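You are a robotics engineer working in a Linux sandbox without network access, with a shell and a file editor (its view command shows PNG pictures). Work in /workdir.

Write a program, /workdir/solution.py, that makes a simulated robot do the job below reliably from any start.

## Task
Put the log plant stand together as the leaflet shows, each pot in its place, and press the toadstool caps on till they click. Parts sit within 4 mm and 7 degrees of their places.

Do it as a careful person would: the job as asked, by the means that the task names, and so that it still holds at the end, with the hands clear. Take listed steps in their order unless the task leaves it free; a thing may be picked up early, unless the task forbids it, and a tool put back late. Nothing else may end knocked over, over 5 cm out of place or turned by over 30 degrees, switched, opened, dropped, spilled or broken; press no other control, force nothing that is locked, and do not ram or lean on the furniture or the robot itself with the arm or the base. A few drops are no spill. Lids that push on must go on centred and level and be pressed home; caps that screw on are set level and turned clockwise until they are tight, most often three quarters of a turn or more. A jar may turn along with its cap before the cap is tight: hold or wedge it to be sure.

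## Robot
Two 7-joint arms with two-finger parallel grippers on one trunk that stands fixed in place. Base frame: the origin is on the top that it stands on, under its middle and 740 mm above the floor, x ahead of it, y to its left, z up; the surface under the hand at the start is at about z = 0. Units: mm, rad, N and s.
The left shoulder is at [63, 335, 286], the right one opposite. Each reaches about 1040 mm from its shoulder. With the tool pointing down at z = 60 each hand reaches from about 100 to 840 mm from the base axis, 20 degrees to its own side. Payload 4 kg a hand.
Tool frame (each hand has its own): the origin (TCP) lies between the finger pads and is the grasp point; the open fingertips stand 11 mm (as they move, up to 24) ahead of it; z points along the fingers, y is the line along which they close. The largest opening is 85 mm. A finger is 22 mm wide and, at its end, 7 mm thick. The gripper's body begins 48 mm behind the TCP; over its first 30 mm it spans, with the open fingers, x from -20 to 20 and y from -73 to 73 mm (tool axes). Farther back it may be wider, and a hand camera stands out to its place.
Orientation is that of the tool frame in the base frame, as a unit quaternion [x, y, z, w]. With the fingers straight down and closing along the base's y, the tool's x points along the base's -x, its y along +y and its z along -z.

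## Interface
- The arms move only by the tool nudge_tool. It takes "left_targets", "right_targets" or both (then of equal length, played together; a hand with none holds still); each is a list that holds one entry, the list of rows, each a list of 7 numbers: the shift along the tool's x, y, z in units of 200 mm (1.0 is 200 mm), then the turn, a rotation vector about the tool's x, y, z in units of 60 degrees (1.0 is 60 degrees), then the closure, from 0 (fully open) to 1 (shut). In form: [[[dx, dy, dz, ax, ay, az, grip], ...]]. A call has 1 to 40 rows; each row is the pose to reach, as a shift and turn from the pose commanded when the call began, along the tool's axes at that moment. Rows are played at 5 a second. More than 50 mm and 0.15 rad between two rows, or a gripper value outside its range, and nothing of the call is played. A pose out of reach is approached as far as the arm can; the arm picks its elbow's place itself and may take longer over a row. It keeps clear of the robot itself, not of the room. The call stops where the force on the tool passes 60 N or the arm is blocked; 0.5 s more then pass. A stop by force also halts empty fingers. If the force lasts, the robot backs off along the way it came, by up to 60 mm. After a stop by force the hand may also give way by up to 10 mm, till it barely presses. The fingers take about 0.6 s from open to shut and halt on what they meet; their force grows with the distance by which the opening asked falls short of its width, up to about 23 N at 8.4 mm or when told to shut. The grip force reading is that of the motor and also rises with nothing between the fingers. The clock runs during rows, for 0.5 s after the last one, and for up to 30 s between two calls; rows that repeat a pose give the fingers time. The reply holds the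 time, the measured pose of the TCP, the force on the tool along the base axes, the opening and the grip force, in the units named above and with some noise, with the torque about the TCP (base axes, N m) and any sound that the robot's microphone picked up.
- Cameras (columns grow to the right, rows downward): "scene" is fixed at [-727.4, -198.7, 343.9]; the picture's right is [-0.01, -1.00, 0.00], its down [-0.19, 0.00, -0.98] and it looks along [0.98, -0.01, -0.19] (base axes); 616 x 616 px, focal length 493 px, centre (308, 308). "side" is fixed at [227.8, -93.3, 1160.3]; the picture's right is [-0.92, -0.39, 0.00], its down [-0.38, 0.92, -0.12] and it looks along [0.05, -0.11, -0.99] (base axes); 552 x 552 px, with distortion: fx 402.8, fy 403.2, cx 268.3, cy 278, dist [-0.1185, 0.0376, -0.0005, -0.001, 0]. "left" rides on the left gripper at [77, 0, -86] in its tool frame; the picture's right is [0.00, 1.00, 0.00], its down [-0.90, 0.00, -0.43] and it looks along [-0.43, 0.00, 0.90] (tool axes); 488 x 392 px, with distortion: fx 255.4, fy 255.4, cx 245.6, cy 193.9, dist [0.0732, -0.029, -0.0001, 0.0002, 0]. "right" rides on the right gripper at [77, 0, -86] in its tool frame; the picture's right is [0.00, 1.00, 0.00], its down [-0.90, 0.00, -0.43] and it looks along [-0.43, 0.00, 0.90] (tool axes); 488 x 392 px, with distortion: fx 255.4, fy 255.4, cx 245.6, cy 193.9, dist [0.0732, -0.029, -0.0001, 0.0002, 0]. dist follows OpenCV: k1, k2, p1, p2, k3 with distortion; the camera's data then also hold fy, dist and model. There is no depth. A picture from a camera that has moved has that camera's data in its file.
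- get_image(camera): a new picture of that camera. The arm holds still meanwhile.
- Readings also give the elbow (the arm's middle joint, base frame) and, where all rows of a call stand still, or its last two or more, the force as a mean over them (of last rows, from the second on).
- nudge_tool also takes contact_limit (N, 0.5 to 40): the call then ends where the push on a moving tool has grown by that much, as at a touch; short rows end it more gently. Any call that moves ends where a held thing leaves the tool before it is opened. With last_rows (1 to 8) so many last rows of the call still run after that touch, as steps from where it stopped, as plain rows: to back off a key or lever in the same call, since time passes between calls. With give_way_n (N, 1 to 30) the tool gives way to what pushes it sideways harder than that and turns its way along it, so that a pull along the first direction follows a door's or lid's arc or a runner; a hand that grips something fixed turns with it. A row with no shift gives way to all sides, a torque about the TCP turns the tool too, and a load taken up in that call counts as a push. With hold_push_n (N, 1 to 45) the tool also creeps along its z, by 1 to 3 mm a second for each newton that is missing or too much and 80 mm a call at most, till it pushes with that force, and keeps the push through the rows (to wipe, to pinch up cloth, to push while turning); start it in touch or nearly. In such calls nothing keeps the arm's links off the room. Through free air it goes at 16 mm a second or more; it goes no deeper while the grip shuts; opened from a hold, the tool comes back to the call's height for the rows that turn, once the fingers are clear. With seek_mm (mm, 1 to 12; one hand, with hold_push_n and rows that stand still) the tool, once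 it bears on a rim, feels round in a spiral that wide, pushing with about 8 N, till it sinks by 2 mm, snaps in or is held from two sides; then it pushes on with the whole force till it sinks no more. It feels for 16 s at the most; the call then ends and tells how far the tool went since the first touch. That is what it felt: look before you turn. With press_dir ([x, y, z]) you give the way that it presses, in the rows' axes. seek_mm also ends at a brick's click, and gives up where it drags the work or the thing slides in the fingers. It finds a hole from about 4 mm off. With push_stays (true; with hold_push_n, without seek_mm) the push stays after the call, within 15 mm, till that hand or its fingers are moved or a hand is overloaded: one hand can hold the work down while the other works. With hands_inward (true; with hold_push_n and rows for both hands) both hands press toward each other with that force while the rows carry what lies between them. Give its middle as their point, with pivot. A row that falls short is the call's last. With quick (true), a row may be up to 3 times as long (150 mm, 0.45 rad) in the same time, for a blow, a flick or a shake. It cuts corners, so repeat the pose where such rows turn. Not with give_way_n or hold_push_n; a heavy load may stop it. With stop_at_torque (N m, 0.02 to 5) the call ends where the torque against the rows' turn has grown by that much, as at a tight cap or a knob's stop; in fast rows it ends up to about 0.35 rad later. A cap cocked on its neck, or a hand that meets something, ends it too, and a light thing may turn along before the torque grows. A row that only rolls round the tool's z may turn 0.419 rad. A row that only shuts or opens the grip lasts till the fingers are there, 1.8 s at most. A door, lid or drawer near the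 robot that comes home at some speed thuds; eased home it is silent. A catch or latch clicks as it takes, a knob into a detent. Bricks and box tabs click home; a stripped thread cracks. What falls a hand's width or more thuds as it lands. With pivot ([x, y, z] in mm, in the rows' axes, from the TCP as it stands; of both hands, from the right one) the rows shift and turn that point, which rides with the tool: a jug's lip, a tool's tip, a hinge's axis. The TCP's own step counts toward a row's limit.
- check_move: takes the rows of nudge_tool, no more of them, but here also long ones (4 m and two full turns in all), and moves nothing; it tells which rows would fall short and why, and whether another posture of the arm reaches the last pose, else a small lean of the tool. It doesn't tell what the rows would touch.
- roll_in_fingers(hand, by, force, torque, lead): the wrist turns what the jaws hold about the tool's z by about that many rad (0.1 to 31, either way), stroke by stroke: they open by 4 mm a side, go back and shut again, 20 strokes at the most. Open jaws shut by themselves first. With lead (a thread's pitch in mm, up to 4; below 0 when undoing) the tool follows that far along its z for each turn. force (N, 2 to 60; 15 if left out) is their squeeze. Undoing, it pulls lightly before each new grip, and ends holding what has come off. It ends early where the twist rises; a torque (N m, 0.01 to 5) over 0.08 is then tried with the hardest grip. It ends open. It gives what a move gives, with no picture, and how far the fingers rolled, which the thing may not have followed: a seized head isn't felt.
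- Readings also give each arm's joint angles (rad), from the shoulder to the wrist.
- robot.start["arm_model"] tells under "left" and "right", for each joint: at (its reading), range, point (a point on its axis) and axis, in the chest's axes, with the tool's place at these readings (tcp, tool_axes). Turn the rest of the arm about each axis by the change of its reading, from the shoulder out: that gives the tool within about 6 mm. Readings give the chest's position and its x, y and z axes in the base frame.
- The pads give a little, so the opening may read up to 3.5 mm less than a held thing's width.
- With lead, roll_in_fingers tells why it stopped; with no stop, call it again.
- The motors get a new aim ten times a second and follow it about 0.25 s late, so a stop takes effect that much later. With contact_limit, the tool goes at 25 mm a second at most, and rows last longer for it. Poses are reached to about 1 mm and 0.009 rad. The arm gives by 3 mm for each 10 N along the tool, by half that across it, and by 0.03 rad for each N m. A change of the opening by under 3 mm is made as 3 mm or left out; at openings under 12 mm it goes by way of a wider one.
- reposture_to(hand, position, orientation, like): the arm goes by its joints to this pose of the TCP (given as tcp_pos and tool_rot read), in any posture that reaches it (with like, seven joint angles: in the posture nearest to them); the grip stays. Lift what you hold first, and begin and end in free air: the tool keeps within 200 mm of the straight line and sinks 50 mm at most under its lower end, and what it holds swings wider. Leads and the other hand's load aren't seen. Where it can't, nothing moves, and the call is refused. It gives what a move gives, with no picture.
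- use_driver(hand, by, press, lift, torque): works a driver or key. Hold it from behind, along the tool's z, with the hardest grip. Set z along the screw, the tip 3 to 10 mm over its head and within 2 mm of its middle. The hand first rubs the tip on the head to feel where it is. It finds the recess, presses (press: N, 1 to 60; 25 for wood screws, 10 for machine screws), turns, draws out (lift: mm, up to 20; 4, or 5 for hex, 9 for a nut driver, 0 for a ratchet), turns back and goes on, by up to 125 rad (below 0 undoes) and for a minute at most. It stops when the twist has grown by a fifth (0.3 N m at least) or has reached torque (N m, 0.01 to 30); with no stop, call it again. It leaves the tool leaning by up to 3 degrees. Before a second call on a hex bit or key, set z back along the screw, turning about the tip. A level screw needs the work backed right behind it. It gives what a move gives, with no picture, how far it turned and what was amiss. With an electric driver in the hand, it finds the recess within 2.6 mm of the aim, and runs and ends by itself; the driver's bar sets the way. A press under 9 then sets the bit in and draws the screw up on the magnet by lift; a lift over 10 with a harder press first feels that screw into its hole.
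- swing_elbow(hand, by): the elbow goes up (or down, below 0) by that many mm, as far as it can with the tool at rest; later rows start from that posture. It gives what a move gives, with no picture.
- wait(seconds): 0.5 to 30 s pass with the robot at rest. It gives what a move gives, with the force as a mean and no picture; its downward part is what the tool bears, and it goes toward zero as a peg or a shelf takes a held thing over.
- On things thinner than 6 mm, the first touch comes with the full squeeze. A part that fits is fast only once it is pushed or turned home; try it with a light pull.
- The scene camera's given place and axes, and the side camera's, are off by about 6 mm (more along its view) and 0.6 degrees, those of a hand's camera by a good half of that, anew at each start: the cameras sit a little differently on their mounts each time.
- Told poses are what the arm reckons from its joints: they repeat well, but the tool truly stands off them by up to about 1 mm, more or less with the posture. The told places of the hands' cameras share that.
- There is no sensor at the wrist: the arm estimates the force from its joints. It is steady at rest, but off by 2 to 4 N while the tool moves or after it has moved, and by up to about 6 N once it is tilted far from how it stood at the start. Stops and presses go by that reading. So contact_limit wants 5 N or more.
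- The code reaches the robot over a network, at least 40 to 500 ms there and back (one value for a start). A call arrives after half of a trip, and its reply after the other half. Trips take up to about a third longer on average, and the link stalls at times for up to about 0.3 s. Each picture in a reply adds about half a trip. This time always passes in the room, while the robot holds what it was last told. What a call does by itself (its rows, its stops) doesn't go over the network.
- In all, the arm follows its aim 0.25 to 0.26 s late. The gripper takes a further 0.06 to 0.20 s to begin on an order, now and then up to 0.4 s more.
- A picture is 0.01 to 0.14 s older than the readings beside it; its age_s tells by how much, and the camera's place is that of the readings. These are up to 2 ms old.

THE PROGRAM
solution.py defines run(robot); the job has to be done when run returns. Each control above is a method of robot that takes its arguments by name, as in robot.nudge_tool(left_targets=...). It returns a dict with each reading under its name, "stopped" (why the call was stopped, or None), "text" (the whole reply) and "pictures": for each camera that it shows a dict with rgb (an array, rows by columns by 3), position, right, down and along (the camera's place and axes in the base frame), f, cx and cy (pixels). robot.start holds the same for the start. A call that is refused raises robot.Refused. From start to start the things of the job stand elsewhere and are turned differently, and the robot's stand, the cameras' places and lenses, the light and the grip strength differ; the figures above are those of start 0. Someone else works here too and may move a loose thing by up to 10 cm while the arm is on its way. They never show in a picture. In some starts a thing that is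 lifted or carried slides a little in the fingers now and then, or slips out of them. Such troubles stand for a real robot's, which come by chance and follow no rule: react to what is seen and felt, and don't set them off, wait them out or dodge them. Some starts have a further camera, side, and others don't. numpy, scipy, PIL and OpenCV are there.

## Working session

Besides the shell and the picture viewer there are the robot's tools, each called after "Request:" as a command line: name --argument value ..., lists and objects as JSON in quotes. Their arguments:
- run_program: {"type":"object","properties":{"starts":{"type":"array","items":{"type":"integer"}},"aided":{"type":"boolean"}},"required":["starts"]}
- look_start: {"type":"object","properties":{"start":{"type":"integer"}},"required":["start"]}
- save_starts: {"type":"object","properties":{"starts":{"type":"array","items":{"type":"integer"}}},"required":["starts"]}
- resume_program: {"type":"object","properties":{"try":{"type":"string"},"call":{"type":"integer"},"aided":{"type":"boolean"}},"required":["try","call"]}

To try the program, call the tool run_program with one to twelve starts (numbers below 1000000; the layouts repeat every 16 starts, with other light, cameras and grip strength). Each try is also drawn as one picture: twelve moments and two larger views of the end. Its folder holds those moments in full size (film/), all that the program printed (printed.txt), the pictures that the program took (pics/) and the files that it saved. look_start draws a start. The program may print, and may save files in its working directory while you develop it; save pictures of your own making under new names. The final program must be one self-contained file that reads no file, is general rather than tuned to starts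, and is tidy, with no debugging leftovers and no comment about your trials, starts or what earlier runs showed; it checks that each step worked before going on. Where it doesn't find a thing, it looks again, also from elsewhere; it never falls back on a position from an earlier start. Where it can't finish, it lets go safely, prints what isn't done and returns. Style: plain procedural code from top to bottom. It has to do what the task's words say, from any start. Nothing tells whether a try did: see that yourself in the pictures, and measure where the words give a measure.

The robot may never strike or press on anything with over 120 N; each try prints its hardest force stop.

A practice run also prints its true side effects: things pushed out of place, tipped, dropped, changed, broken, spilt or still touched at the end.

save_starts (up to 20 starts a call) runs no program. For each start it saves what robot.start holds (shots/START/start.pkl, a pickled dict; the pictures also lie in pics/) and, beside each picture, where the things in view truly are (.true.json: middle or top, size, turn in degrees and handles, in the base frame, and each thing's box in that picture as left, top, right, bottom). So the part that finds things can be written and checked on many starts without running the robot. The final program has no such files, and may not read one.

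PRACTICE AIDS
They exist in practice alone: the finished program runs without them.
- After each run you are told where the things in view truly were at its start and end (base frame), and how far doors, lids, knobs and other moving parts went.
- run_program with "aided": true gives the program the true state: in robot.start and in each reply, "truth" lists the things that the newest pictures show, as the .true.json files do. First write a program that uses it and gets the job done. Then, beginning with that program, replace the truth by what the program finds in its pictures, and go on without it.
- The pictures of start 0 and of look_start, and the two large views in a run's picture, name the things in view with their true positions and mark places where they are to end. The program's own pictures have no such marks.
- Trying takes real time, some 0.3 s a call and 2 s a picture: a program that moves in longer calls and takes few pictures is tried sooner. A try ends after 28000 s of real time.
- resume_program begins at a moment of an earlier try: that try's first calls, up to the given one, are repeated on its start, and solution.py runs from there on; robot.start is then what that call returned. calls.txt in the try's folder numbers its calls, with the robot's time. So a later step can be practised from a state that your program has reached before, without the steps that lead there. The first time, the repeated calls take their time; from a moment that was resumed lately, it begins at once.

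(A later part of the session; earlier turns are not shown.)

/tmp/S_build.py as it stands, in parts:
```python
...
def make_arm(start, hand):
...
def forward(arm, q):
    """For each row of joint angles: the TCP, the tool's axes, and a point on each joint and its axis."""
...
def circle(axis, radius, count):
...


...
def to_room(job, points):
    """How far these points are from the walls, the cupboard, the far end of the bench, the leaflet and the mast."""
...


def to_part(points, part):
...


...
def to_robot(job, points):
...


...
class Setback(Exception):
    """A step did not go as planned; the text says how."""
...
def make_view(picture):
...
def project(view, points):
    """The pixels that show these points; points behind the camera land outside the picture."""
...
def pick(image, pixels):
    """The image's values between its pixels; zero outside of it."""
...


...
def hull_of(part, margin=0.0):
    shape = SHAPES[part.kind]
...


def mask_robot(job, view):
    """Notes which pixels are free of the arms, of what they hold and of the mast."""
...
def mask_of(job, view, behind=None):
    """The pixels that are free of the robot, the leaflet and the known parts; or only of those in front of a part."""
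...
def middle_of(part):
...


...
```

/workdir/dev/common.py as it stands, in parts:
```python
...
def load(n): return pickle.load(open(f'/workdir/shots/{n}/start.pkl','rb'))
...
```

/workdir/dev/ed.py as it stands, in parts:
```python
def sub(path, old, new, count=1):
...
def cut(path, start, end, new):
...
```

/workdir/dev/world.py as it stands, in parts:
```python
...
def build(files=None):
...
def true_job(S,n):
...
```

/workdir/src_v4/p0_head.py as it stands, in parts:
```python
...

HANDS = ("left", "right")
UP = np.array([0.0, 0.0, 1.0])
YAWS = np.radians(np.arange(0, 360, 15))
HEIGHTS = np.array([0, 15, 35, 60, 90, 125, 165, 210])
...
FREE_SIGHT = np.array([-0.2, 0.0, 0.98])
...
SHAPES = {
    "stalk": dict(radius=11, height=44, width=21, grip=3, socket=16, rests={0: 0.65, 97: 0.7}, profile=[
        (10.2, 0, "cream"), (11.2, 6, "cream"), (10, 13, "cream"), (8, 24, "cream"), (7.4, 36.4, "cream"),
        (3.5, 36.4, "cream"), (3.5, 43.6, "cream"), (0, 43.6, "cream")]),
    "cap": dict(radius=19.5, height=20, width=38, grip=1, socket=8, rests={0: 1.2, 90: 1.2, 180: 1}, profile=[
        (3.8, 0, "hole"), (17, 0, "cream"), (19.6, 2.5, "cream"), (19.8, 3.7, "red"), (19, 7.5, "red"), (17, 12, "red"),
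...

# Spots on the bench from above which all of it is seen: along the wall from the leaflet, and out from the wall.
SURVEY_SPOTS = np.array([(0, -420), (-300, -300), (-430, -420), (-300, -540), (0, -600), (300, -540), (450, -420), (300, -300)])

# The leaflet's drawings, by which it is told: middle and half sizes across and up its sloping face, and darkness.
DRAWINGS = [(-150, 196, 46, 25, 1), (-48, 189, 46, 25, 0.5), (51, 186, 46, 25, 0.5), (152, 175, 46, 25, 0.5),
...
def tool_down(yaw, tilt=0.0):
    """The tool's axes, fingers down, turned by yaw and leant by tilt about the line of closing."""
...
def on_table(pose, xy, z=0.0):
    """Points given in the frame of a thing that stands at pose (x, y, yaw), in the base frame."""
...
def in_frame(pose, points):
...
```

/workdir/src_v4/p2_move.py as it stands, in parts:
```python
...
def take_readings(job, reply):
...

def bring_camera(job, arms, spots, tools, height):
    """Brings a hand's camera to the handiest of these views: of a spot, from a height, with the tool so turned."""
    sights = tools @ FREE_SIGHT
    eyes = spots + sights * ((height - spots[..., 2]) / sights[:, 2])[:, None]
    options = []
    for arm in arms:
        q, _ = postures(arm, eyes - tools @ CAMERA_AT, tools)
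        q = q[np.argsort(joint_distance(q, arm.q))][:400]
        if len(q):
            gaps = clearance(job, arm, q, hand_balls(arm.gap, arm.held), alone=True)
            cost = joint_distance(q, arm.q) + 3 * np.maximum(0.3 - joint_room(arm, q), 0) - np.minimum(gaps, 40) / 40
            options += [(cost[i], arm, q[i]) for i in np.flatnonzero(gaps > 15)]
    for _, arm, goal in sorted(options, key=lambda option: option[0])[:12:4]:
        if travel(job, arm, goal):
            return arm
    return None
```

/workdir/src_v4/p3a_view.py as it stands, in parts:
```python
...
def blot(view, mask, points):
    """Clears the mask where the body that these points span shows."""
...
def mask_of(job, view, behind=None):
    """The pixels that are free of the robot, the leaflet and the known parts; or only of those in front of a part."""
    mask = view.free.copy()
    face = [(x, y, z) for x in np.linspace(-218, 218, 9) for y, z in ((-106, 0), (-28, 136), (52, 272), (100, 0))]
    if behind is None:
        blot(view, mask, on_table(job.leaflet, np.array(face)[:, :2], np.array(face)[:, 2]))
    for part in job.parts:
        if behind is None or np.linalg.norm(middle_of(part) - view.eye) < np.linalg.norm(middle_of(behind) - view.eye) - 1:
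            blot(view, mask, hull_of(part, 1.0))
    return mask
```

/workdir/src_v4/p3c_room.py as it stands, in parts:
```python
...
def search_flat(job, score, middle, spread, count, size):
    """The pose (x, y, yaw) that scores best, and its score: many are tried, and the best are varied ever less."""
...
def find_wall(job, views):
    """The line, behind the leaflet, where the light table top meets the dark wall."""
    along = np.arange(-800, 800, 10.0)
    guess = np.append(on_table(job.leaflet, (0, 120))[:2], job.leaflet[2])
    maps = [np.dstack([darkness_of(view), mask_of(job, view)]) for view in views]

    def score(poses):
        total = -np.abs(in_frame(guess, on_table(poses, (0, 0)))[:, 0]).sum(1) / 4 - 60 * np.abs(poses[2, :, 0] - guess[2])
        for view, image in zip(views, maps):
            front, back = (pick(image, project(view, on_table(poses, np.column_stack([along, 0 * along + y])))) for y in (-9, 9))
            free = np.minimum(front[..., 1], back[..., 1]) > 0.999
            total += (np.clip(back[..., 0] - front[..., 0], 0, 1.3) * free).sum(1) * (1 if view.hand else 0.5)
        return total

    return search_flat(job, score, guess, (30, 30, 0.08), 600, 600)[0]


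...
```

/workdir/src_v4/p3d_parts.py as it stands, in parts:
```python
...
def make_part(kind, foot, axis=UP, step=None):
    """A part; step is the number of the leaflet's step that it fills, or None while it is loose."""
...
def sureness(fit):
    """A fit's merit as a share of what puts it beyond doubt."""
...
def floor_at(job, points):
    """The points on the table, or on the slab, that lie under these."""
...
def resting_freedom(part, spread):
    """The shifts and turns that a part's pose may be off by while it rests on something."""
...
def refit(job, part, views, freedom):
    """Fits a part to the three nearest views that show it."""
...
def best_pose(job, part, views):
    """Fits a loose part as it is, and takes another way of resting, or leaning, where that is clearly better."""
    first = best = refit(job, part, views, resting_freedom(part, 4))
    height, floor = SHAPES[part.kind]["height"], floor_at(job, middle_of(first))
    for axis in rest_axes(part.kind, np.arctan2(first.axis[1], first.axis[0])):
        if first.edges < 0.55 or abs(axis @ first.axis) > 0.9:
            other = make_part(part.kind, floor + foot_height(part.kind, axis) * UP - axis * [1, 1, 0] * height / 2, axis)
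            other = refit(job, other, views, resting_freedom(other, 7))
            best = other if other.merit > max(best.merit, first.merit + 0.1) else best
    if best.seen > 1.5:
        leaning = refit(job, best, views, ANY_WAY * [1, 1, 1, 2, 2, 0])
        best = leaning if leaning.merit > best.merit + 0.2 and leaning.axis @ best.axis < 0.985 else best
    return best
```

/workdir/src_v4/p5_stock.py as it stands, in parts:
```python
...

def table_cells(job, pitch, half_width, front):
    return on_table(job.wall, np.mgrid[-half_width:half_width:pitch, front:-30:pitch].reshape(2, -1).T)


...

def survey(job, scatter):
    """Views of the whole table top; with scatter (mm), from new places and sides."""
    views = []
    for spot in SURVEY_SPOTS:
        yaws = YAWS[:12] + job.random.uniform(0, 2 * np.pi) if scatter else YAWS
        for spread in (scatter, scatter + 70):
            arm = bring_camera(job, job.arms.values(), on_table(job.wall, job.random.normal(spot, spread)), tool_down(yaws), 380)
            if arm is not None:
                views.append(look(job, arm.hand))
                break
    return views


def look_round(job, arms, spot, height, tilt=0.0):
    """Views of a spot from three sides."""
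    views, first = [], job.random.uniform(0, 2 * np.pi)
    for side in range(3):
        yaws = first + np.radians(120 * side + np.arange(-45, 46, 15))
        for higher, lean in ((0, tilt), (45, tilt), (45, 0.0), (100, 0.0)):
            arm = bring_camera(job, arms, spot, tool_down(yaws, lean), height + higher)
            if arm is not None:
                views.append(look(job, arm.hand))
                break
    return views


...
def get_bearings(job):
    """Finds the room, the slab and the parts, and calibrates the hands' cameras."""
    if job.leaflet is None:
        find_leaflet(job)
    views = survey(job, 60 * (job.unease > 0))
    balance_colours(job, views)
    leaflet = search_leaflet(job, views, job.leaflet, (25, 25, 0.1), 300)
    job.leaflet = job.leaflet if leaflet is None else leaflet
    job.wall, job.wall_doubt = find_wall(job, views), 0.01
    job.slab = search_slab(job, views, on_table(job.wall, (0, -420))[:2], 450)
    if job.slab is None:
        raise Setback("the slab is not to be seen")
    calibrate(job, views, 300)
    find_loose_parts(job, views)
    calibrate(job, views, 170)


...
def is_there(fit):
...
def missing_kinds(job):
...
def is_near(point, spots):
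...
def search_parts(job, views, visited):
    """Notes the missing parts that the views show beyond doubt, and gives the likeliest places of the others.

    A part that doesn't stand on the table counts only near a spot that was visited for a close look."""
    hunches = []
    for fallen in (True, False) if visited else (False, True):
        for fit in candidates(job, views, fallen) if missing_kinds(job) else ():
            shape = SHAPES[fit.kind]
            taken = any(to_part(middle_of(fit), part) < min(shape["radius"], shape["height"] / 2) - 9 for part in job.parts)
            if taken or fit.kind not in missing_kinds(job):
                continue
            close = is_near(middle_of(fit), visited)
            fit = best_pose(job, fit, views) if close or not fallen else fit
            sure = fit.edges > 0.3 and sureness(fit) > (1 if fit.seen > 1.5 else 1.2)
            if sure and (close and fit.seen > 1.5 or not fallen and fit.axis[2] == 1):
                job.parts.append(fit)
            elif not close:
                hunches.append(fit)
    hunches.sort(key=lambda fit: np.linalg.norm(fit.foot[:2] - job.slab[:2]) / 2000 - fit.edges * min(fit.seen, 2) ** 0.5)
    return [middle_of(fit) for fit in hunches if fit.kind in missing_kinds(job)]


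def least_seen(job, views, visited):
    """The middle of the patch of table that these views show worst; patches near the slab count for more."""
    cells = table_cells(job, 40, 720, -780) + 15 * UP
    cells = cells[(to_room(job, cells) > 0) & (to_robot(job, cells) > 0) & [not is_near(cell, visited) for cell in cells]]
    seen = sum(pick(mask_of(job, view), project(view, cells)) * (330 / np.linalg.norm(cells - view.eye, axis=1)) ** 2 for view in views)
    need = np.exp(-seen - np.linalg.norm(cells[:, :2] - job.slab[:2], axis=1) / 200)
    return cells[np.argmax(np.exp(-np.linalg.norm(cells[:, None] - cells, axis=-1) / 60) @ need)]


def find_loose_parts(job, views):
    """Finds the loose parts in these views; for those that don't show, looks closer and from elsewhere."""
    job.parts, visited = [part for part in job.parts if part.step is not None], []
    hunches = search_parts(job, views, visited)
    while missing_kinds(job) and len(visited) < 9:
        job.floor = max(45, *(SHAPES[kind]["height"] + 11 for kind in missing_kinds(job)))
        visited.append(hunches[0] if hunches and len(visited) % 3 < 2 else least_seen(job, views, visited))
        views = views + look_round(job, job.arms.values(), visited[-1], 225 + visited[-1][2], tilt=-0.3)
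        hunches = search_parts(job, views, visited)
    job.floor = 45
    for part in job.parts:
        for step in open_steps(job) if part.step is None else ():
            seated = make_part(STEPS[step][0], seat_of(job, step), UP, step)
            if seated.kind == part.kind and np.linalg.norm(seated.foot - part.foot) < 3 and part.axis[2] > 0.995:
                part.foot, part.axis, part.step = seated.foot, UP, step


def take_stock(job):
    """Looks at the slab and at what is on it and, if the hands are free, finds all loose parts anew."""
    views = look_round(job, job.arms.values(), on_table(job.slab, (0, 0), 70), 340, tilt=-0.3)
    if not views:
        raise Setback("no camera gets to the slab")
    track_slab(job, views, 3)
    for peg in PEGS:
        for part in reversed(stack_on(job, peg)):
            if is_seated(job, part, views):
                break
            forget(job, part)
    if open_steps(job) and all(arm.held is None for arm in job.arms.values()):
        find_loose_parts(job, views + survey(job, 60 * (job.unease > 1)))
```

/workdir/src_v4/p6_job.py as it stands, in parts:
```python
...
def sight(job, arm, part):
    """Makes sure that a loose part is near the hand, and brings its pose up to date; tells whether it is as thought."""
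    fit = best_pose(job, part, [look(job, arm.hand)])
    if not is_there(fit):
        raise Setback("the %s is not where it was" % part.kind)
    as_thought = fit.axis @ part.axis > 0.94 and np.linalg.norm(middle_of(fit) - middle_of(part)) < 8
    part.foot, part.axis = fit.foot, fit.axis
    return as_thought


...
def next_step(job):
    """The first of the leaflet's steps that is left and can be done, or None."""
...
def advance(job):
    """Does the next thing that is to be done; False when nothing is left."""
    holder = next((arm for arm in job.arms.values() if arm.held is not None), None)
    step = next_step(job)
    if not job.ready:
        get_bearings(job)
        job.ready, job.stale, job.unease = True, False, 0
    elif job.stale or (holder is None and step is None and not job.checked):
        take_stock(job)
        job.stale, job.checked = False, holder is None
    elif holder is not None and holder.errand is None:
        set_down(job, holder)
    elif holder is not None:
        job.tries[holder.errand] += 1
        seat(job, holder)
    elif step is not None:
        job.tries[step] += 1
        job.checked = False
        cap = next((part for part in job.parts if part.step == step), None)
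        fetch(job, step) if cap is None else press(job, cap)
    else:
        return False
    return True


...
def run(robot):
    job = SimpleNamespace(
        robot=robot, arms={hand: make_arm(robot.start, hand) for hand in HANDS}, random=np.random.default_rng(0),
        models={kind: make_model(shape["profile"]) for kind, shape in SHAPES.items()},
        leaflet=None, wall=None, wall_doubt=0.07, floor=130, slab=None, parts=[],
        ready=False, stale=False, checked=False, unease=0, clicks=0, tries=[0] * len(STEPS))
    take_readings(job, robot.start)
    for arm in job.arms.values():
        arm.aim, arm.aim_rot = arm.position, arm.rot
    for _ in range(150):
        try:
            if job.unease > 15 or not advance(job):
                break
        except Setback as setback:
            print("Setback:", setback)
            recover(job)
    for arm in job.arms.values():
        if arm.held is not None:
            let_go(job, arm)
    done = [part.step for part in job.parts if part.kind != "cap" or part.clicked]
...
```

```bash
cd /workdir/dev; cat ed.py; python - <<'E'
from ed import *
sub('p0_head.py','''# Spots on the bench from above which all of it is seen: along the wall from the leaflet, and out from the wall.
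SURVEY_SPOTS = np.array([(0, -420), (-300, -300), (-430, -420), (-300, -540), (0, -600), (300, -540), (450, -420), (300, -300)])

''','')
cut('p2_move.py','def bring_camera(','    options = []','''def bring_camera(job, arms, spot, tools, height):
    """Brings a hand's camera to the handiest of these views: of a spot, from a height, with the tool so turned."""
    sights = tools @ FREE_SIGHT
    eyes = spot + sights * ((height - spot[2]) / sights[:, 2])[:, None]
    shares = np.linspace(0.1, 0.9, 12)[:, None]
    lines = spot + shares[..., None] * (eyes - spot)
    in_view = np.all(np.minimum(to_room(job, lines), to_robot(job, lines)) > 40 * shares, 0)
    eyes, tools = eyes[in_view], tools[in_view]
''')
cut('p5_stock.py','def survey(','def look_round','''def least_seen(job, views, visited, cells):
    """The middle of the patch among these cells that the views show worst, and how much it lacks, from 0 to 1."""
    cells = cells + 15 * UP
    cells = cells[(np.minimum(to_room(job, cells), to_robot(job, cells)) > 12) & [not is_near(cell, visited) for cell in cells]]
    seen = np.zeros(len(cells))
    for view in views:
        mask = cv2.erode(mask_of(job, view), np.ones((15, 15)), borderValue=0)
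        shown = pick(mask, project(view, cells)) * (0.3 + 0.7 * pick(mask, project(view, cells + 80 * UP)))
        seen += shown * np.minimum((400 / np.linalg.norm(cells - view.eye, axis=1)) ** 2, 1.5)
    nearness = np.exp(-np.linalg.norm(cells[:, None] - cells, axis=-1) / 50)
    lack = nearness @ np.exp(-seen) / nearness.sum(1).max()
    return cells[np.argmax(lack)], lack.max()


def survey(job, views):
    """Adds views to these till the part of the table on which the kit lies is well seen."""
    views, visited = list(views), []
    for _ in range(18):
        spot, lack = least_seen(job, views, visited, table_cells(job, 30, 520, -700, -150))
        if lack < 0.17:
            break
        visited.append(spot)
        yaws = YAWS + job.random.uniform(0, 1)
        for tilt, height in ((0, 380), (-0.3, 380), (-0.3, 450), (-0.55, 340)):
            arm = bring_camera(job, job.arms.values(), spot, tool_down(yaws, tilt), height)
            if arm is not None:
                views.append(look(job, arm.hand))
                break
    return views


''')
sub('p5_stock.py','''def table_cells(job, pitch, half_width, front):
    return on_table(job.wall, np.mgrid[-half_width:half_width:pitch, front:-30:pitch].reshape(2, -1).T)''','''def table_cells(job, pitch, half_width, front, back=-30):
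    return on_table(job.wall, np.mgrid[-half_width:half_width:pitch, front:back:pitch].reshape(2, -1).T)''')
s=open('/workdir/src/p5_stock.py').read()
i=s.rindex('def least_seen'); j=s.index('def find_loose_parts'); s=s[:i]+s[j:]
s=s.replace("least_seen(job, views, visited))","least_seen(job, views, visited, table_cells(job, 30, 720, -780))[0])")
s=s.replace("survey(job, 60 * (job.unease > 0))","survey(job, [])").replace("views + survey(job, 60 * (job.unease > 1))","survey(job, views)")
open('/workdir/src/p5_stock.py','w').write(s)
E
cat > cov.py <<'E'
"""coverage of the survey with blank pictures"""
from world import *
import time
NS=types.SimpleNamespace
np.set_printoptions(linewidth=220,suppress=True,precision=2)
S=build()
def sim(n,seed=0):
    W=true_job(S,n); start=load(n); true=W.parts
    job=NS(arms={h:S.make_arm(start,h) for h in S.HANDS},random=np.random.default_rng(seed),leaflet=W.leaflet,wall=np.append(S.on_table(W.leaflet,(0,120))[:2],W.leaflet[2]),wall_doubt=0.07,floor=130,slab=None,parts=[],clicks=0,unease=0)
    S.take_readings(job,start); st=NS(t=0,fail=0)
    def run_path(job,arm,path):
        for q in path:
            st.t+=np.abs(q-arm.q).max()/0.25; arm.q=q; arm.position,arm.rot=(a[0] for a in S.forward(arm,q)[:2])
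        return True
    def look(job,cam):
        arm=job.arms[cam]; p=dict(start['pictures'][cam]); R=arm.rot
        p.update(position=arm.position+R@S.CAMERA_AT,right=R@[0,1,0],down=R@[-0.9,0,-0.43],along=R@[-0.43,0,0.9])
        v=S.make_view(p); v.hand=cam; S.mask_robot(job,v); return v
    S.run_path=run_path; S.look=look; t=time.process_time()
    views=S.survey(job,[]); t=time.process_time()-t
    job.slab=W.slab; cov=[]
    for p in true:
        job.parts=[o for o in true if o is not p]
        c=0
        for v in views:
            m=S.mask_of(job,v,p)*1; m2=S.mask_of(NS(**dict(vars(job),parts=[])),v)
            c+=(S.pick(m*m2,S.project(v,S.hull_of(p)))>0.9).mean()>0.9 and np.linalg.norm(v.eye-p.foot)<560
        cov.append(int(c))
    job.parts=[]; spot,lack=S.least_seen(job,views,[],S.table_cells(job,30,520,-700,-150))
    print(n,'views',len(views),''.join(v.hand[0] for v in views),'t %.0f cpu %.1f'%(st.t,t),'cov',sorted(cov),'lack %.2f'%lack,S.in_frame(job.wall,spot).round(),flush=True)
for n in eval(sys.argv[1]): sim(n,int(sys.argv[2]) if len(sys.argv)>2 else 0)
E
export OMP_NUM_THREADS=1; python cov.py "range(8)" > /tmp/a.txt & python cov.py "range(8,16)" > /tmp/b.txt; wait; cat /tmp/a.txt /tmp/b.txt
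```

```text
def sub(path, old, new, count=1):
    path='/workdir/src/'+path; s=open(path).read(); assert old in s, (path, old[:60]); open(path,'w').write(s.replace(old,new,count))
def cut(path, start, end, new):
    path='/workdir/src/'+path; s=open(path).read(); a=s.index(start); b=s.index(end,a) if end else len(s); open(path,'w').write(s[:a]+new+s[b:])
0 views 13 rrrrrlrlrrrlr t 75 cpu 1.9 cov [1, 2, 2, 2, 2, 3, 3, 3, 3, 3, 3, 3, 4] lack 0.33 [-460. -610.   15.]
1 views 11 rrrlrlrrrrl t 43 cpu 0.8 cov [2, 2, 2, 2, 2, 2, 3, 3, 3, 4, 4, 4, 5] lack 0.20 [ 410. -610.   15.]
2 views 13 rllrrrrlllrlr t 71 cpu 1.0 cov [0, 2, 2, 2, 3, 3, 3, 4, 4, 4, 4, 5, 5] lack 0.25 [-310. -610.   15.]
3 views 13 rlllrrrrlrlrl t 53 cpu 1.5 cov [2, 2, 2, 2, 2, 3, 3, 3, 3, 4, 4, 4, 5] lack 0.28 [-370. -610.   15.]
4 views 13 rllrrrrlllrrl t 69 cpu 1.4 cov [2, 2, 2, 2, 3, 3, 3, 4, 4, 4, 5, 5, 5] lack 0.25 [-310. -610.   15.]
5 views 14 rrrrrrrrllrllr t 68 cpu 8.9 cov [2, 2, 2, 3, 3, 3, 3, 3, 4, 4, 4, 4, 5] lack 0.21 [-340. -520.   15.]
6 views 13 rlllrrrlrrrll t 87 cpu 5.8 cov [1, 2, 2, 2, 2, 2, 2, 3, 3, 3, 3, 4, 5] lack 0.31 [-460. -490.   15.]
7 views 12 rrrrlrrlrrrl t 49 cpu 1.0 cov [1, 1, 2, 2, 2, 3, 3, 3, 3, 4, 5, 5, 6] lack 0.31 [-370. -610.   15.]
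8 views 12 rrrlrlrrrrrl t 67 cpu 1.0 cov [1, 1, 2, 3, 3, 3, 3, 3, 3, 4, 4, 4, 5] lack 0.30 [-400. -550.   15.]
9 views 13 rlrrrrrlrrrrr t 63 cpu 8.6 cov [0, 1, 2, 2, 2, 3, 3, 3, 3, 3, 4, 4, 5] lack 0.28 [-460. -520.   15.]
10 views 13 lrlrlrrlrrlrl t 54 cpu 1.0 cov [1, 2, 2, 2, 3, 3, 3, 4, 4, 4, 5, 5, 5] lack 0.17 [-280. -670.   15.]
11 views 14 rrlrrlrrrlrrll t 81 cpu 2.5 cov [1, 2, 2, 2, 2, 2, 3, 3, 3, 3, 4, 4, 4] lack 0.24 [-340. -610.   15.]
12 views 12 rlrlrrllrrrr t 60 cpu 1.4 cov [1, 2, 2, 3, 3, 3, 3, 3, 3, 3, 4, 4, 6] lack 0.27 [-340. -610.   15.]
13 views 12 rrrlrrrlrrrl t 44 cpu 1.0 cov [1, 1, 2, 2, 2, 2, 2, 2, 3, 3, 3, 4, 5] lack 0.27 [-370. -610.   15.]
14 views 13 rrlrrrrlrrrll t 69 cpu 1.3 cov [1, 2, 2, 2, 2, 3, 3, 3, 3, 3, 4, 4, 5] lack 0.29 [-370. -610.   15.]
15 views 13 rrrlrrlrrllrr t 93 cpu 10.5 cov [2, 2, 2, 2, 3, 3, 3, 4, 4, 4, 5, 5, 5] lack 0.32 [-430. -490.   15.]
```

```bash
cd /workdir/dev; cat > scat.py <<'E'
from world import *
S=build()
im=np.full((900,1500,3),255,np.uint8)
P=lambda p:(int(750+p[0]),int(50-p[1]))
for n in range(16):
    W=true_job(S,n)
    for p in W.parts: cv2.circle(im,P(S.in_frame(W.wall,p.foot)),6,(200,0,0) if abs(W.wall[2]+0.785)<0.1 else (0,0,200),-1)
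    cv2.circle(im,P(S.in_frame(W.wall,np.array([*W.slab[:2],0]))),8,(0,160,0),2)
    cv2.circle(im,P(S.in_frame(W.wall,np.zeros(3))),50,(0,0,0),1)
    for a in W.arms.values(): cv2.circle(im,P(S.in_frame(W.wall,a.shoulder*[1,1,0])),52,(150,150,150),1)
cv2.rectangle(im,P((-520,-150)),P((520,-700)),(0,0,0),1); cv2.line(im,P((-750,0)),P((750,0)),(0,0,0),2); cv2.line(im,P((-750,-800)),P((750,-800)),(0,0,0),2);cv2.rectangle(im,P((-211,-20)),P((211,-220)),(0,120,120),1)
cv2.imwrite('/workdir/view/v.png',im[...,::-1])
E
python scat.py
```

```text
(no output)
```

View /workdir/view/v.png

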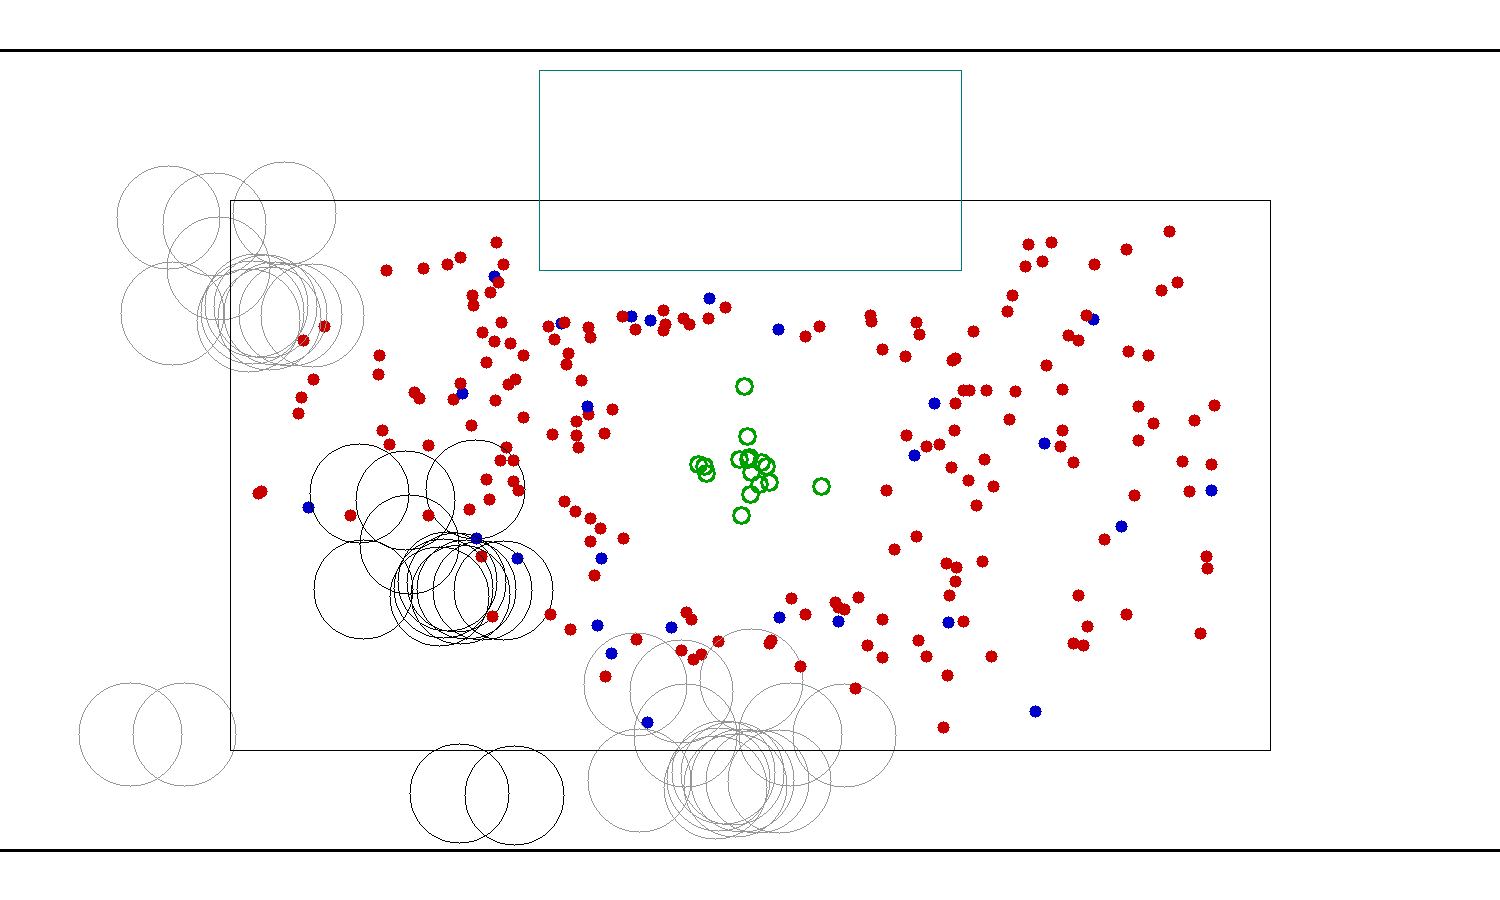

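```bash
cd /workdir/dev; python - <<'E'
from ed import *
sub('p5_stock.py','''    views, visited = list(views), []
    for _ in range(18):
        spot, lack = least_seen(job, views, visited, table_cells(job, 30, 520, -700, -150))
        if lack < 0.17:''','''    views, visited, cells = list(views), [], table_cells(job, 30, 530, -700, -150)
    for _ in range(20):
        spot, lack = least_seen(job, views, visited, cells[cells[:, 0] > -70])
        if lack < 0.12:''')
s=open('cov.py').read()
s=s.replace("cov.append(int(c))","cov.append(int(c))\n        if c<2: print('   ',p.kind,c,p.foot.round(),S.in_frame(job.wall,p.foot).round())")
s=s.replace("spot,lack=S.least_seen(job,views,[],S.table_cells(job,30,520,-700,-150))","C=S.table_cells(job,30,520,-700,-150); spot,lack=S.least_seen(job,views,[],C[C[:,0]>-70])")
open('cov.py','w').write(s)
from world import *
S=build(); print(sorted(round(p.foot[0]) for n in range(16) for p in true_job(S,n).parts)[:10])
E
export OMP_NUM_THREADS=1; python cov.py "range(8)" > /tmp/a.txt & python cov.py "range(8,16)" > /tmp/b.txt; wait; cat /tmp/a.txt /tmp/b.txt
```

```text
[-52, -28, -21, -6, 8, 34, 35, 38, 42, 48]
    tall log 1 [344.  26.   0.] [-162. -278.    0.]
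0 views 17 rrrrrlrrrrllrrrll t 94 cpu 1.7 cov [1, 2, 2, 2, 3, 3, 3, 3, 3, 4, 4, 4, 5] lack 0.18 [ 230. -220.   15.]
1 views 14 rrrlrlrrrrlrrl t 65 cpu 1.1 cov [2, 2, 2, 2, 2, 3, 3, 4, 4, 4, 4, 4, 5] lack 0.19 [ 230. -220.   15.]
2 views 14 rrrrrlrrllrrrr t 69 cpu 1.4 cov [2, 2, 2, 2, 3, 3, 3, 3, 4, 4, 4, 6, 6] lack 0.14 [ 230. -190.   15.]
3 views 14 rllrrlrlrllrrr t 65 cpu 1.4 cov [2, 2, 3, 4, 4, 4, 4, 4, 5, 5, 5, 6, 6] lack 0.19 [-370. -550.   15.]
    tall log 1 [ 128. -231.    0.] [ -23. -606.    0.]
4 views 15 rlrrlrrrlrrrrll t 65 cpu 1.0 cov [1, 3, 3, 3, 3, 4, 4, 4, 4, 5, 5, 5, 7] lack 0.15 [ 230. -190.   15.]
5 views 14 rrrlrrrrlrllll t 90 cpu 2.5 cov [2, 2, 2, 3, 3, 3, 3, 3, 3, 3, 5, 5, 6] lack 0.16 [ 230. -190.   15.]
6 views 16 rllrrrlrlrrrrrrr t 89 cpu 7.6 cov [2, 2, 2, 3, 3, 3, 4, 4, 4, 5, 5, 5, 7] lack 0.13 [ 230. -220.   15.]
7 views 13 rrrrrrllrllrr t 72 cpu 1.3 cov [2, 3, 3, 3, 3, 3, 4, 4, 4, 4, 4, 5, 6] lack 0.13 [  80. -670.   15.]
8 views 14 rrrrrrrrrrrrlr t 96 cpu 2.0 cov [2, 2, 2, 2, 3, 3, 3, 4, 4, 5, 5, 6, 8] lack 0.15 [ 230. -190.   15.]
    tall log 1 [264.  61.   0.] [-247. -214.    0.]
9 views 16 rllrrlrrrlrrrrrl t 94 cpu 11.2 cov [1, 2, 2, 3, 3, 4, 4, 4, 4, 4, 5, 6, 6] lack 0.14 [ 230. -190.   15.]
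10 views 14 lrlrrrlrrrlrlr t 67 cpu 1.0 cov [3, 3, 3, 3, 3, 3, 4, 4, 4, 4, 5, 5, 6] lack 0.18 [ 230. -190.   15.]
11 views 13 rrrrrrrlrrlrl t 57 cpu 1.1 cov [2, 2, 2, 2, 3, 3, 3, 4, 4, 4, 5, 5, 5] lack 0.17 [ 230. -190.   15.]
12 views 16 rlrrrrlllrlrlrrr t 82 cpu 1.7 cov [2, 3, 3, 3, 3, 4, 4, 4, 5, 5, 6, 6, 6] lack 0.16 [ 230. -190.   15.]
13 views 13 rrrrrlrrlrrrr t 58 cpu 1.1 cov [2, 2, 2, 3, 3, 3, 3, 3, 3, 4, 4, 5, 6] lack 0.16 [ 230. -190.   15.]
14 views 16 rrrrrrllrrrlrrrr t 74 cpu 1.2 cov [3, 3, 3, 3, 3, 3, 3, 4, 4, 5, 5, 7, 7] lack 0.17 [-340. -490.   15.]
    white pot 1 [ 162. -397.    0.] [  42. -617.    0.]
15 views 13 rrrrrrrrrrrrr t 85 cpu 9.6 cov [1, 2, 3, 3, 3, 3, 4, 4, 4, 4, 4, 5, 6] lack 0.14 [ 230. -190.   15.]
```

```bash
cd /workdir/dev; python - <<'E'
from ed import *
sub('p3a_view.py','''        if behind is None or np.linalg.norm(middle_of(part) - view.eye) < np.linalg.norm(middle_of(behind) - view.eye) - 1:
            blot(view, mask, hull_of(part, 1.0))
    return mask
''','''        if behind is None or hides(part, middle_of(behind), view.eye):
            blot(view, mask, hull_of(part, 1.0))
    return mask


def hides(part, point, eye):
    return np.linalg.norm(middle_of(part) - eye) < np.linalg.norm(point - eye) and to_part(point, part) > 0
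''')
sub('p3d_parts.py','''    """Fits a loose part as it is, and takes another way of resting, or leaning, where that is clearly better."""
    first = best = refit(job, part, views, resting_freedom(part, 4))
    height, floor = SHAPES[part.kind]["height"], floor_at(job, middle_of(first))
''','''    """Fits a loose part as it is, and takes another log, or way of resting or leaning, where that is clearly better."""
    part = refit(job, part, views, resting_freedom(part, 4))
    for kind in [kind for kind in LOGS if kind != part.kind and part.kind in LOGS]:
        other = refit(job, make_part(kind, part.foot, part.axis), views, resting_freedom(part, 4))
        part = other if other.edges > part.edges + 0.15 and other.seen > 0.85 * part.seen and other.colours > 0.2 else part
    first = best = part
    height, floor = SHAPES[part.kind]["height"], floor_at(job, middle_of(first))
''')
sub('p0_head.py','''HANDS = ("left", "right")
''','''HANDS = ("left", "right")
LOGS = ("short log", "medium log", "tall log")
''')
sub('p6_job.py','''    if not is_there(fit):
        raise Setback("the %s is not where it was" % part.kind)''','''    if not is_there(fit) or fit.kind != part.kind:
        raise Setback("the %s is not where it was" % part.kind)''')
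sub('p5_stock.py','''            sure = fit.edges > 0.3 and sureness(fit) > (1 if fit.seen > 1.5 else 1.2)
''','''            sure = fit.kind in missing_kinds(job) and fit.edges > 0.3 and sureness(fit) > (1 if fit.seen > 1.5 else 1.2)
''')
sub('p5_stock.py','''    job.floor = 45
    for part in job.parts:''','''    job.floor, job.vain_searches = 45, job.vain_searches + 1 if missing_kinds(job) else 0
    for part in job.parts:''')
sub('p6_job.py','''    step = next_step(job)
    if not job.ready:''','''    step = next_step(job)
    in_doubt = (step is None and not job.checked) or (missing_kinds(job) and job.vain_searches < 3)
    if not job.ready:''')
sub('p6_job.py','''elif job.stale or (holder is None and step is None and not job.checked):''','''elif job.stale or (holder is None and in_doubt):''')
sub('p6_job.py','''unease=0, clicks=0,''','''unease=0, vain_searches=0, clicks=0,''')
sub('p3c_room.py','''    """The line, behind the leaflet, where the light table top meets the dark wall."""''','''    """The line, behind the leaflet, where the light table top meets the dark wall, and by how much it may be askew."""''')
sub('p3c_room.py','''    return search_flat(job, score, guess, (30, 30, 0.08), 600, 600)[0]
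''','''    pose, best = search_flat(job, score, guess, (30, 30, 0.08), 600, 600)
    return (pose, 0.01) if best > 20 else (guess, 0.05)
''')
sub('p5_stock.py','''job.wall, job.wall_doubt = find_wall(job, views), 0.01''','''job.wall, job.wall_doubt = find_wall(job, views)''')
E
cd ..; for r in runs/01[345]*; do echo -n "$r "; grep -m3 search_flat $r/printed.txt | tail -1; done
```

```text
runs/013_start22   search_flat [582.84  35.83  -0.77] 74.47 cpu 0.6
runs/013_start23   search_flat [583.24 175.84  -0.78] 39.96 cpu 0.7
runs/013_start24   search_flat [591.43 113.99  -0.78] 36.76 cpu 0.8
runs/013_start25   search_flat [582.24  33.62  -0.79] 68.94 cpu 0.8
runs/013_start28   search_flat [572.76 191.52  -0.79] 68.83 cpu 0.7
runs/013_start29   search_flat [597.91 163.94  -0.78] 44.46 cpu 0.8
runs/013_start30   search_flat [590.89 166.33  -0.79] 30.97 cpu 0.7
runs/013_start31   search_flat [586.6  101.75  -0.78] 76.41 cpu 0.6
runs/014_start0   search_flat [571.39  23.56  -0.78] 0.55 cpu 3.1
runs/014_start1   search_flat [ 625.69 -237.36   -1.56] 0.9 cpu 3.0
runs/014_start10   search_flat [ 623.59 -285.53   -1.56] 0.78 cpu 3.0
runs/014_start15   search_flat [475.55 -10.9   -0.76] 0.54 cpu 3.1
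runs/014_start2   search_flat [468.25 123.09  -0.77] 0.63 cpu 3.0
runs/014_start5   search_flat [415.85  29.36  -0.78] 0.62 cpu 3.1
runs/014_start6   search_flat [506.29 -44.46  -0.78] 0.83 cpu 2.8
runs/014_start9   search_flat [500.8  -48.75  -0.79] 0.66 cpu 2.8
runs/015_start32   search_flat [564.31  29.23  -0.79] 0.56 cpu 1.6
runs/015_start33   search_flat [ 739.25 -235.63   -1.58] 231.7 cpu 0.9
runs/015_start34   search_flat [550.77 212.47  -0.76] 59.55 cpu 0.8
runs/015_start37   search_flat [503.5  123.46  -0.78] 115.55 cpu 0.7
runs/015_start38   search_flat [584.43  36.39  -0.79] 103.14 cpu 0.5
runs/015_start41   search_flat [586.5   32.27  -0.8 ] 98.4 cpu 0.9
runs/015_start44   search_flat [581.77 186.69  -0.79] 73.65 cpu 0.8
runs/015_start45   search_flat [593.23 163.45  -0.79] 92.44 cpu 0.8
runs/015_start46   search_flat [579.37 171.8   -0.78] 34.22 cpu 0.7
runs/015_start47   search_flat [559.06  73.95  -0.78] 1.84 cpu 0.8
```

```bash
cd /workdir; for s in 32 46 33; do echo "== $s"; grep -m1 -B24 -A3 "^Setback" runs/015_start$s/printed.txt | cut -c1-190; done
```

```text
== 32
    fit 2 moved [-0.  -0.1  0. ] cap mid [279.  51.  10.] tilt 0 e1.22 c0.72 s1.0 err [ 0.9 -0.2 -0. ] tilt 0
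    171 nudge l 283.3 [278.7, 51.7, 114.3] F [-0.9, -1.4, 0.4] gap 38.0 41.3    
>> seat 3 left pic 56
    172 repos l 284.9 [280.3, 49.9, 167.6] F [0.7, -0.8, -0.5] gap 38.0 40.8 0.01   
    173 repos l 287.1 [339.0, -103.4, 182.9] F [-0.8, 0.8, 0.7] gap 38.0 40.2 0.01   
    174 repos l 289.4 [347.2, -236.0, 177.5] F [-0.3, -0.6, 0.0] gap 38.0 40.6 0.07   
  way 563 ('left', 'tilt', 0, 'cost', 1.4, 'lift', 90) cpu 0.1
    fit 1 moved [ 0.   0.  -0.1] cap mid [ 348. -236.  163.] tilt 0 e1.14 c0.70 s1.0 err [ 0.5 -0.3 -0.4] tilt 0
    fit 3 moved [ 0.2 -0.1 -1.2] cap mid [ 348. -236.  162.] tilt 5 e1.09 c0.72 s1.0 err [ 0.7 -0.4 -1.5] tilt 0
  slab [ 328.09 -154.63   -0.79] err [ 0.1  0.4 -0.2] n [91] sh [0.93] cpu 0.0
    176 nudge l 290.8 [345.7, -235.9, 109.8] F [0.1, -1.0, 0.7] gap 38.0 40.1    
    fit 1 moved [0.  0.  0.1] cap mid [ 346. -236.   95.] tilt 0 e1.21 c0.67 s1.0 err [ 1.  -0.2  0. ] tilt 0
    fit 3 moved [-0.2  0.1 -0.2] cap mid [ 346. -236.   95.] tilt 5 e1.20 c0.66 s1.0 err [ 0.8 -0.1 -0.3] tilt 0
  slab [ 328.54 -155.13   -0.79] err [ 0.5 -0.1 -0.1] n [61] sh [0.93] cpu 0.0
    178 nudge l 292.0 [346.6, -235.8, 109.6] F [-1.2, -0.5, -0.1] gap 38.0 40.7    
    179 nudge l 294.0 [347.0, -235.9, 93.1] F [-0.6, -1.1, -1.5] gap 38.0 40.3  {'contact_limit': 6}  STOP stopped in row 7 (left hand): contact
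    180 nudge l 295.7 [347.3, -236.4, 93.4] F [1.5, -1.2, 0.5] gap 38.0 40.9  {'contact_limit': 10}  STOP stopped in row 5 (left hand): contact
    fit 1 moved [0.  0.  0.4] cap mid [ 348. -237.   79.] tilt 0 e1.20 c0.65 s1.0 err [ 0.6  0.3 -0. ] tilt 0
    fit 3 moved [-0.2  0.1 -0. ] cap mid [ 347. -237.   79.] tilt 4 e1.16 c0.65 s1.0 err [ 0.4  0.4 -0.4] tilt 0
    182 nudge l 313.2 [348.1, -234.2, 88.5] F [-0.7, -4.0, 10.4] gap 38.0 40.1  {'hold_push_n': 10, 'seek_mm': 4} ['the left tool went since the first touch: [0.9, 2.2, -4.8]'] 
    fit 1 moved [ 0.   0.  -0.1] cap mid [ 348. -235.   74.] tilt 0 e1.24 c0.65 s1.0 err [ 0.4 -0.6 -0. ] tilt 2
    fit 3 moved [-0.   0.  -0.3] cap mid [ 348. -235.   74.] tilt 1 e1.23 c0.65 s1.0 err [ 0.4 -0.5 -0.2] tilt 2
    184 nudge l 315.0 [348.2, -234.1, 88.7] F [1.8, -2.5, 2.1] gap 52.4 0.0    
    185 nudge l 316.2 [347.9, -231.7, 170.7] F [-0.4, -0.5, -1.1] gap 52.4 0.0    
Setback: the left hand did not get where it was sent
>> recover pic 60
    186 wait r 318.9 [417.2, -459.7, 380.2] F [1.3, 0.0, 2.1] gap 85.2 0.0  {'seconds': 2}  
    187 nudge l 319.8 [348.0, -231.9, 170.3] F [-0.1, -1.2, -1.5] gap 52.4 0.1    
== 46
    best moved [0.1 0.5 0. ] cap mid [347.  27.  10.] tilt 0 e1.20 c0.69 s1.0 err [-0.2  1.2 -0. ] tilt 0
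    147 nudge l 269.5 [346.7, 26.7, 24.0] F [-0.1, 0.3, 1.4] gap 38.0 25.1    
    fit 2 moved [-0.1  0.2  0. ] cap mid [347.  27.  10.] tilt 0 e1.02 c0.69 s1.0 err [-0.   1.2 -0. ] tilt 0
    149 nudge l 271.4 [347.0, 27.0, 114.9] F [0.6, 0.3, 0.1] gap 38.0 26.0    
>> seat 2 left pic 42
    150 repos l 273.4 [212.1, -80.6, 177.5] F [-1.3, 0.3, 0.1] gap 38.0 25.5 0.01   
  way 433 ('left', 'tilt', 0, 'cost', 1.4, 'lift', 90) cpu 0.0
    fit 1 moved [0.  0.  0.1] cap mid [213. -80. 164.] tilt 0 e1.06 c0.64 s1.0 err [-0.4  0.9  0.6] tilt 0
    fit 3 moved [ 0.4  0.3 -0.8] cap mid [213. -80. 163.] tilt 3 e1.02 c0.66 s1.0 err [ 0.   1.1 -0.3] tilt 0
  slab [ 292.34 -119.97   -0.78] err [-0.7  0.   0.4] n [74] sh [0.8] cpu 0.0
    152 nudge l 275.2 [212.5, -78.0, 108.9] F [-1.3, 0.4, 0.1] gap 38.0 26.0    
    fit 1 moved [0.  0.  0.1] cap mid [213. -78.  95.] tilt 0 e0.95 c0.65 s1.0 err [-0.1  1.4  0.1] tilt 0
    fit 3 moved [ 0.6  0.3 -1. ] cap mid [214. -77.  94.] tilt 3 e0.93 c0.67 s1.0 err [ 0.5  1.8 -1. ] tilt 0
  slab [ 292.9  -119.49   -0.78] err [-0.1  0.5  0.3] n [81] sh [0.63] cpu 0.0
    154 nudge l 276.7 [214.0, -78.2, 109.4] F [-2.1, 0.6, -0.4] gap 38.0 25.7    
    155 nudge l 278.6 [213.7, -77.9, 93.7] F [-1.5, 0.4, 1.5] gap 38.0 26.3  {'contact_limit': 6}  STOP stopped in row 6 (left hand): contact
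    156 nudge l 280.2 [214.0, -78.4, 93.9] F [-1.0, 0.4, 1.2] gap 38.0 25.6  {'contact_limit': 10}  STOP stopped in row 4 (left hand): contact
    fit 1 moved [0.  0.  0.1] cap mid [214. -78.  80.] tilt 0 e0.98 c0.64 s1.0 err [0.4 1.  0.2] tilt 0
    fit 3 moved [ 0.5  0.3 -1. ] cap mid [215. -78.  79.] tilt 4 e0.98 c0.67 s1.0 err [ 0.9  1.3 -0.9] tilt 0
    158 nudge l 298.1 [211.4, -75.7, 87.4] F [4.2, -1.1, 7.2] gap 38.0 25.4  {'hold_push_n': 10, 'seek_mm': 4} ['the left tool went since the first touch: [-2.6, 2.0, -5.6]'] 
    fit 1 moved [0.  0.  2.3] cap mid [212. -75.  76.] tilt 1 e0.91 c0.63 s1.0 err [-0.   0.7  2. ] tilt 1
    fit 3 moved [0.3 0.2 1.6] cap mid [212. -75.  75.] tilt 3 e0.92 c0.68 s1.0 err [0.2 0.9 1.4] tilt 1
    160 nudge l 300.2 [211.6, -75.6, 87.2] F [0.0, 1.4, 1.5] gap 52.7 0.1    
    161 nudge l 301.5 [209.4, -74.1, 173.3] F [-0.6, 0.2, -0.4] gap 52.7 0.0    
Setback: the left hand did not get where it was sent
>> recover pic 46
    162 wait r 304.3 [319.8, -330.2, 380.4] F [-1.0, 0.9, -1.7] gap 34.7 0.0  {'seconds': 2}  
    163 nudge l 305.2 [209.3, -74.4, 173.0] F [0.1, -0.1, 0.1] gap 52.7 0.2    
== 33
    best moved [0.5 0.7 0. ] cap mid [518.  20.  10.] tilt 0 e1.38 c0.69 s1.0 err [ 0.1  0.4 -0. ] tilt 0
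    123 nudge l 195.1 [518.0, 20.5, 23.9] F [-0.1, -0.2, 1.4] gap 51.5 0.1  {'contact_limit': 10}  
    best moved [-0.1 -0.3  0. ] cap mid [518.  20.  10.] tilt 0 e1.31 c0.68 s1.0 err [-0.   0.2 -0. ] tilt 0
    125 nudge l 196.6 [518.2, 20.4, 24.4] F [0.0, -0.4, 1.6] gap 38.1 27.9    
    fit 2 moved [0.3 0.5 0. ] cap mid [519.  21.  10.] tilt 0 e1.10 c0.69 s1.0 err [ 0.5 -0.2 -0. ] tilt 0
    127 nudge l 198.0 [517.4, 20.9, 115.1] F [-0.6, -0.9, -1.4] gap 38.1 28.2    
>> seat 2 left pic 43
    128 repos l 200.0 [296.2, -107.1, 177.6] F [-0.1, -1.5, 0.8] gap 38.1 27.7 0.02   
  way 563 ('left', 'tilt', 0, 'cost', 1.4, 'lift', 90) cpu 0.0
    fit 1 moved [ 0.  0. -0.] cap mid [ 297. -107.  163.] tilt 0 e1.26 c0.66 s1.0 err [-0.3 -0.   0.2] tilt 0
    fit 3 moved [-0.7 -1.1  1.6] cap mid [ 296. -108.  165.] tilt 0 e1.37 c0.63 s1.0 err [-1.  -1.2  1.8] tilt 0
  slab [ 321.38 -193.18   -1.58] err [-0.6 -1.2 -0.4] n [93] sh [1.] cpu 0.0
    130 nudge l 201.3 [295.9, -107.9, 109.6] F [-0.8, -0.1, 0.4] gap 38.1 28.0    
    fit 1 moved [ 0.  0. -0.] cap mid [ 296. -108.   95.] tilt 0 e1.23 c0.64 s1.0 err [ 0.4 -0.8  0.2] tilt 0
    fit 3 moved [-0.6 -1.   1.4] cap mid [ 296. -109.   97.] tilt 0 e1.32 c0.62 s1.0 err [-0.2 -1.8  1.6] tilt 0
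  slab [ 322.28 -193.71   -1.58] err [ 0.3 -1.7 -0.3] n [58] sh [1.] cpu 0.0
    132 nudge l 202.4 [296.9, -108.1, 109.2] F [-0.7, 0.2, 0.0] gap 38.1 28.0    
    133 nudge l 204.3 [297.2, -108.3, 94.1] F [-1.0, -0.8, 1.1] gap 38.1 27.8  {'contact_limit': 6}  STOP stopped in row 6 (left hand): contact
    134 nudge l 206.1 [296.2, -108.6, 90.6] F [0.4, -0.1, 1.7] gap 37.5 27.8  {'contact_limit': 10}  STOP stopped in row 6 (left hand): contact
    fit 1 moved [0.  0.  3.8] cap mid [ 297. -109.   80.] tilt 0 e0.86 c0.61 s1.0 err [0.7 0.5 3. ] tilt 19
    fit 3 moved [-0.9 -1.6  2.9] cap mid [ 296. -110.   79.] tilt 15 e1.12 c0.62 s1.0 err [-0.3 -1.2  2.1] tilt 19
    136 nudge l 223.6 [297.7, -109.5, 87.9] F [-4.9, -0.5, 9.4] gap 37.5 27.7  {'hold_push_n': 10, 'seek_mm': 4} ['the left tool went since the first touch: [2.2, 0.9, -0.6]'] 
    fit 1 moved [ 0.   0.  -0.6] cap mid [ 298. -110.   77.] tilt 0 e0.88 c0.60 s1.0 err [0.1 0.5 1.7] tilt 15
    fit 3 moved [-1.1 -1.8 -0.8] cap mid [ 297. -111.   76.] tilt 13 e1.21 c0.59 s1.0 err [-0.9 -1.4  1.5] tilt 15
Setback: the cap did not go onto its seat
>> recover pic 47
    138 wait r 226.4 [351.0, -574.4, 380.4] F [2.0, 0.4, -1.0] gap 85.2 0.0  {'seconds': 2}  
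    139 nudge l 227.6 [300.0, -107.5, 172.4] F [-0.1, -1.3, -1.5] gap 37.5 27.7    
```

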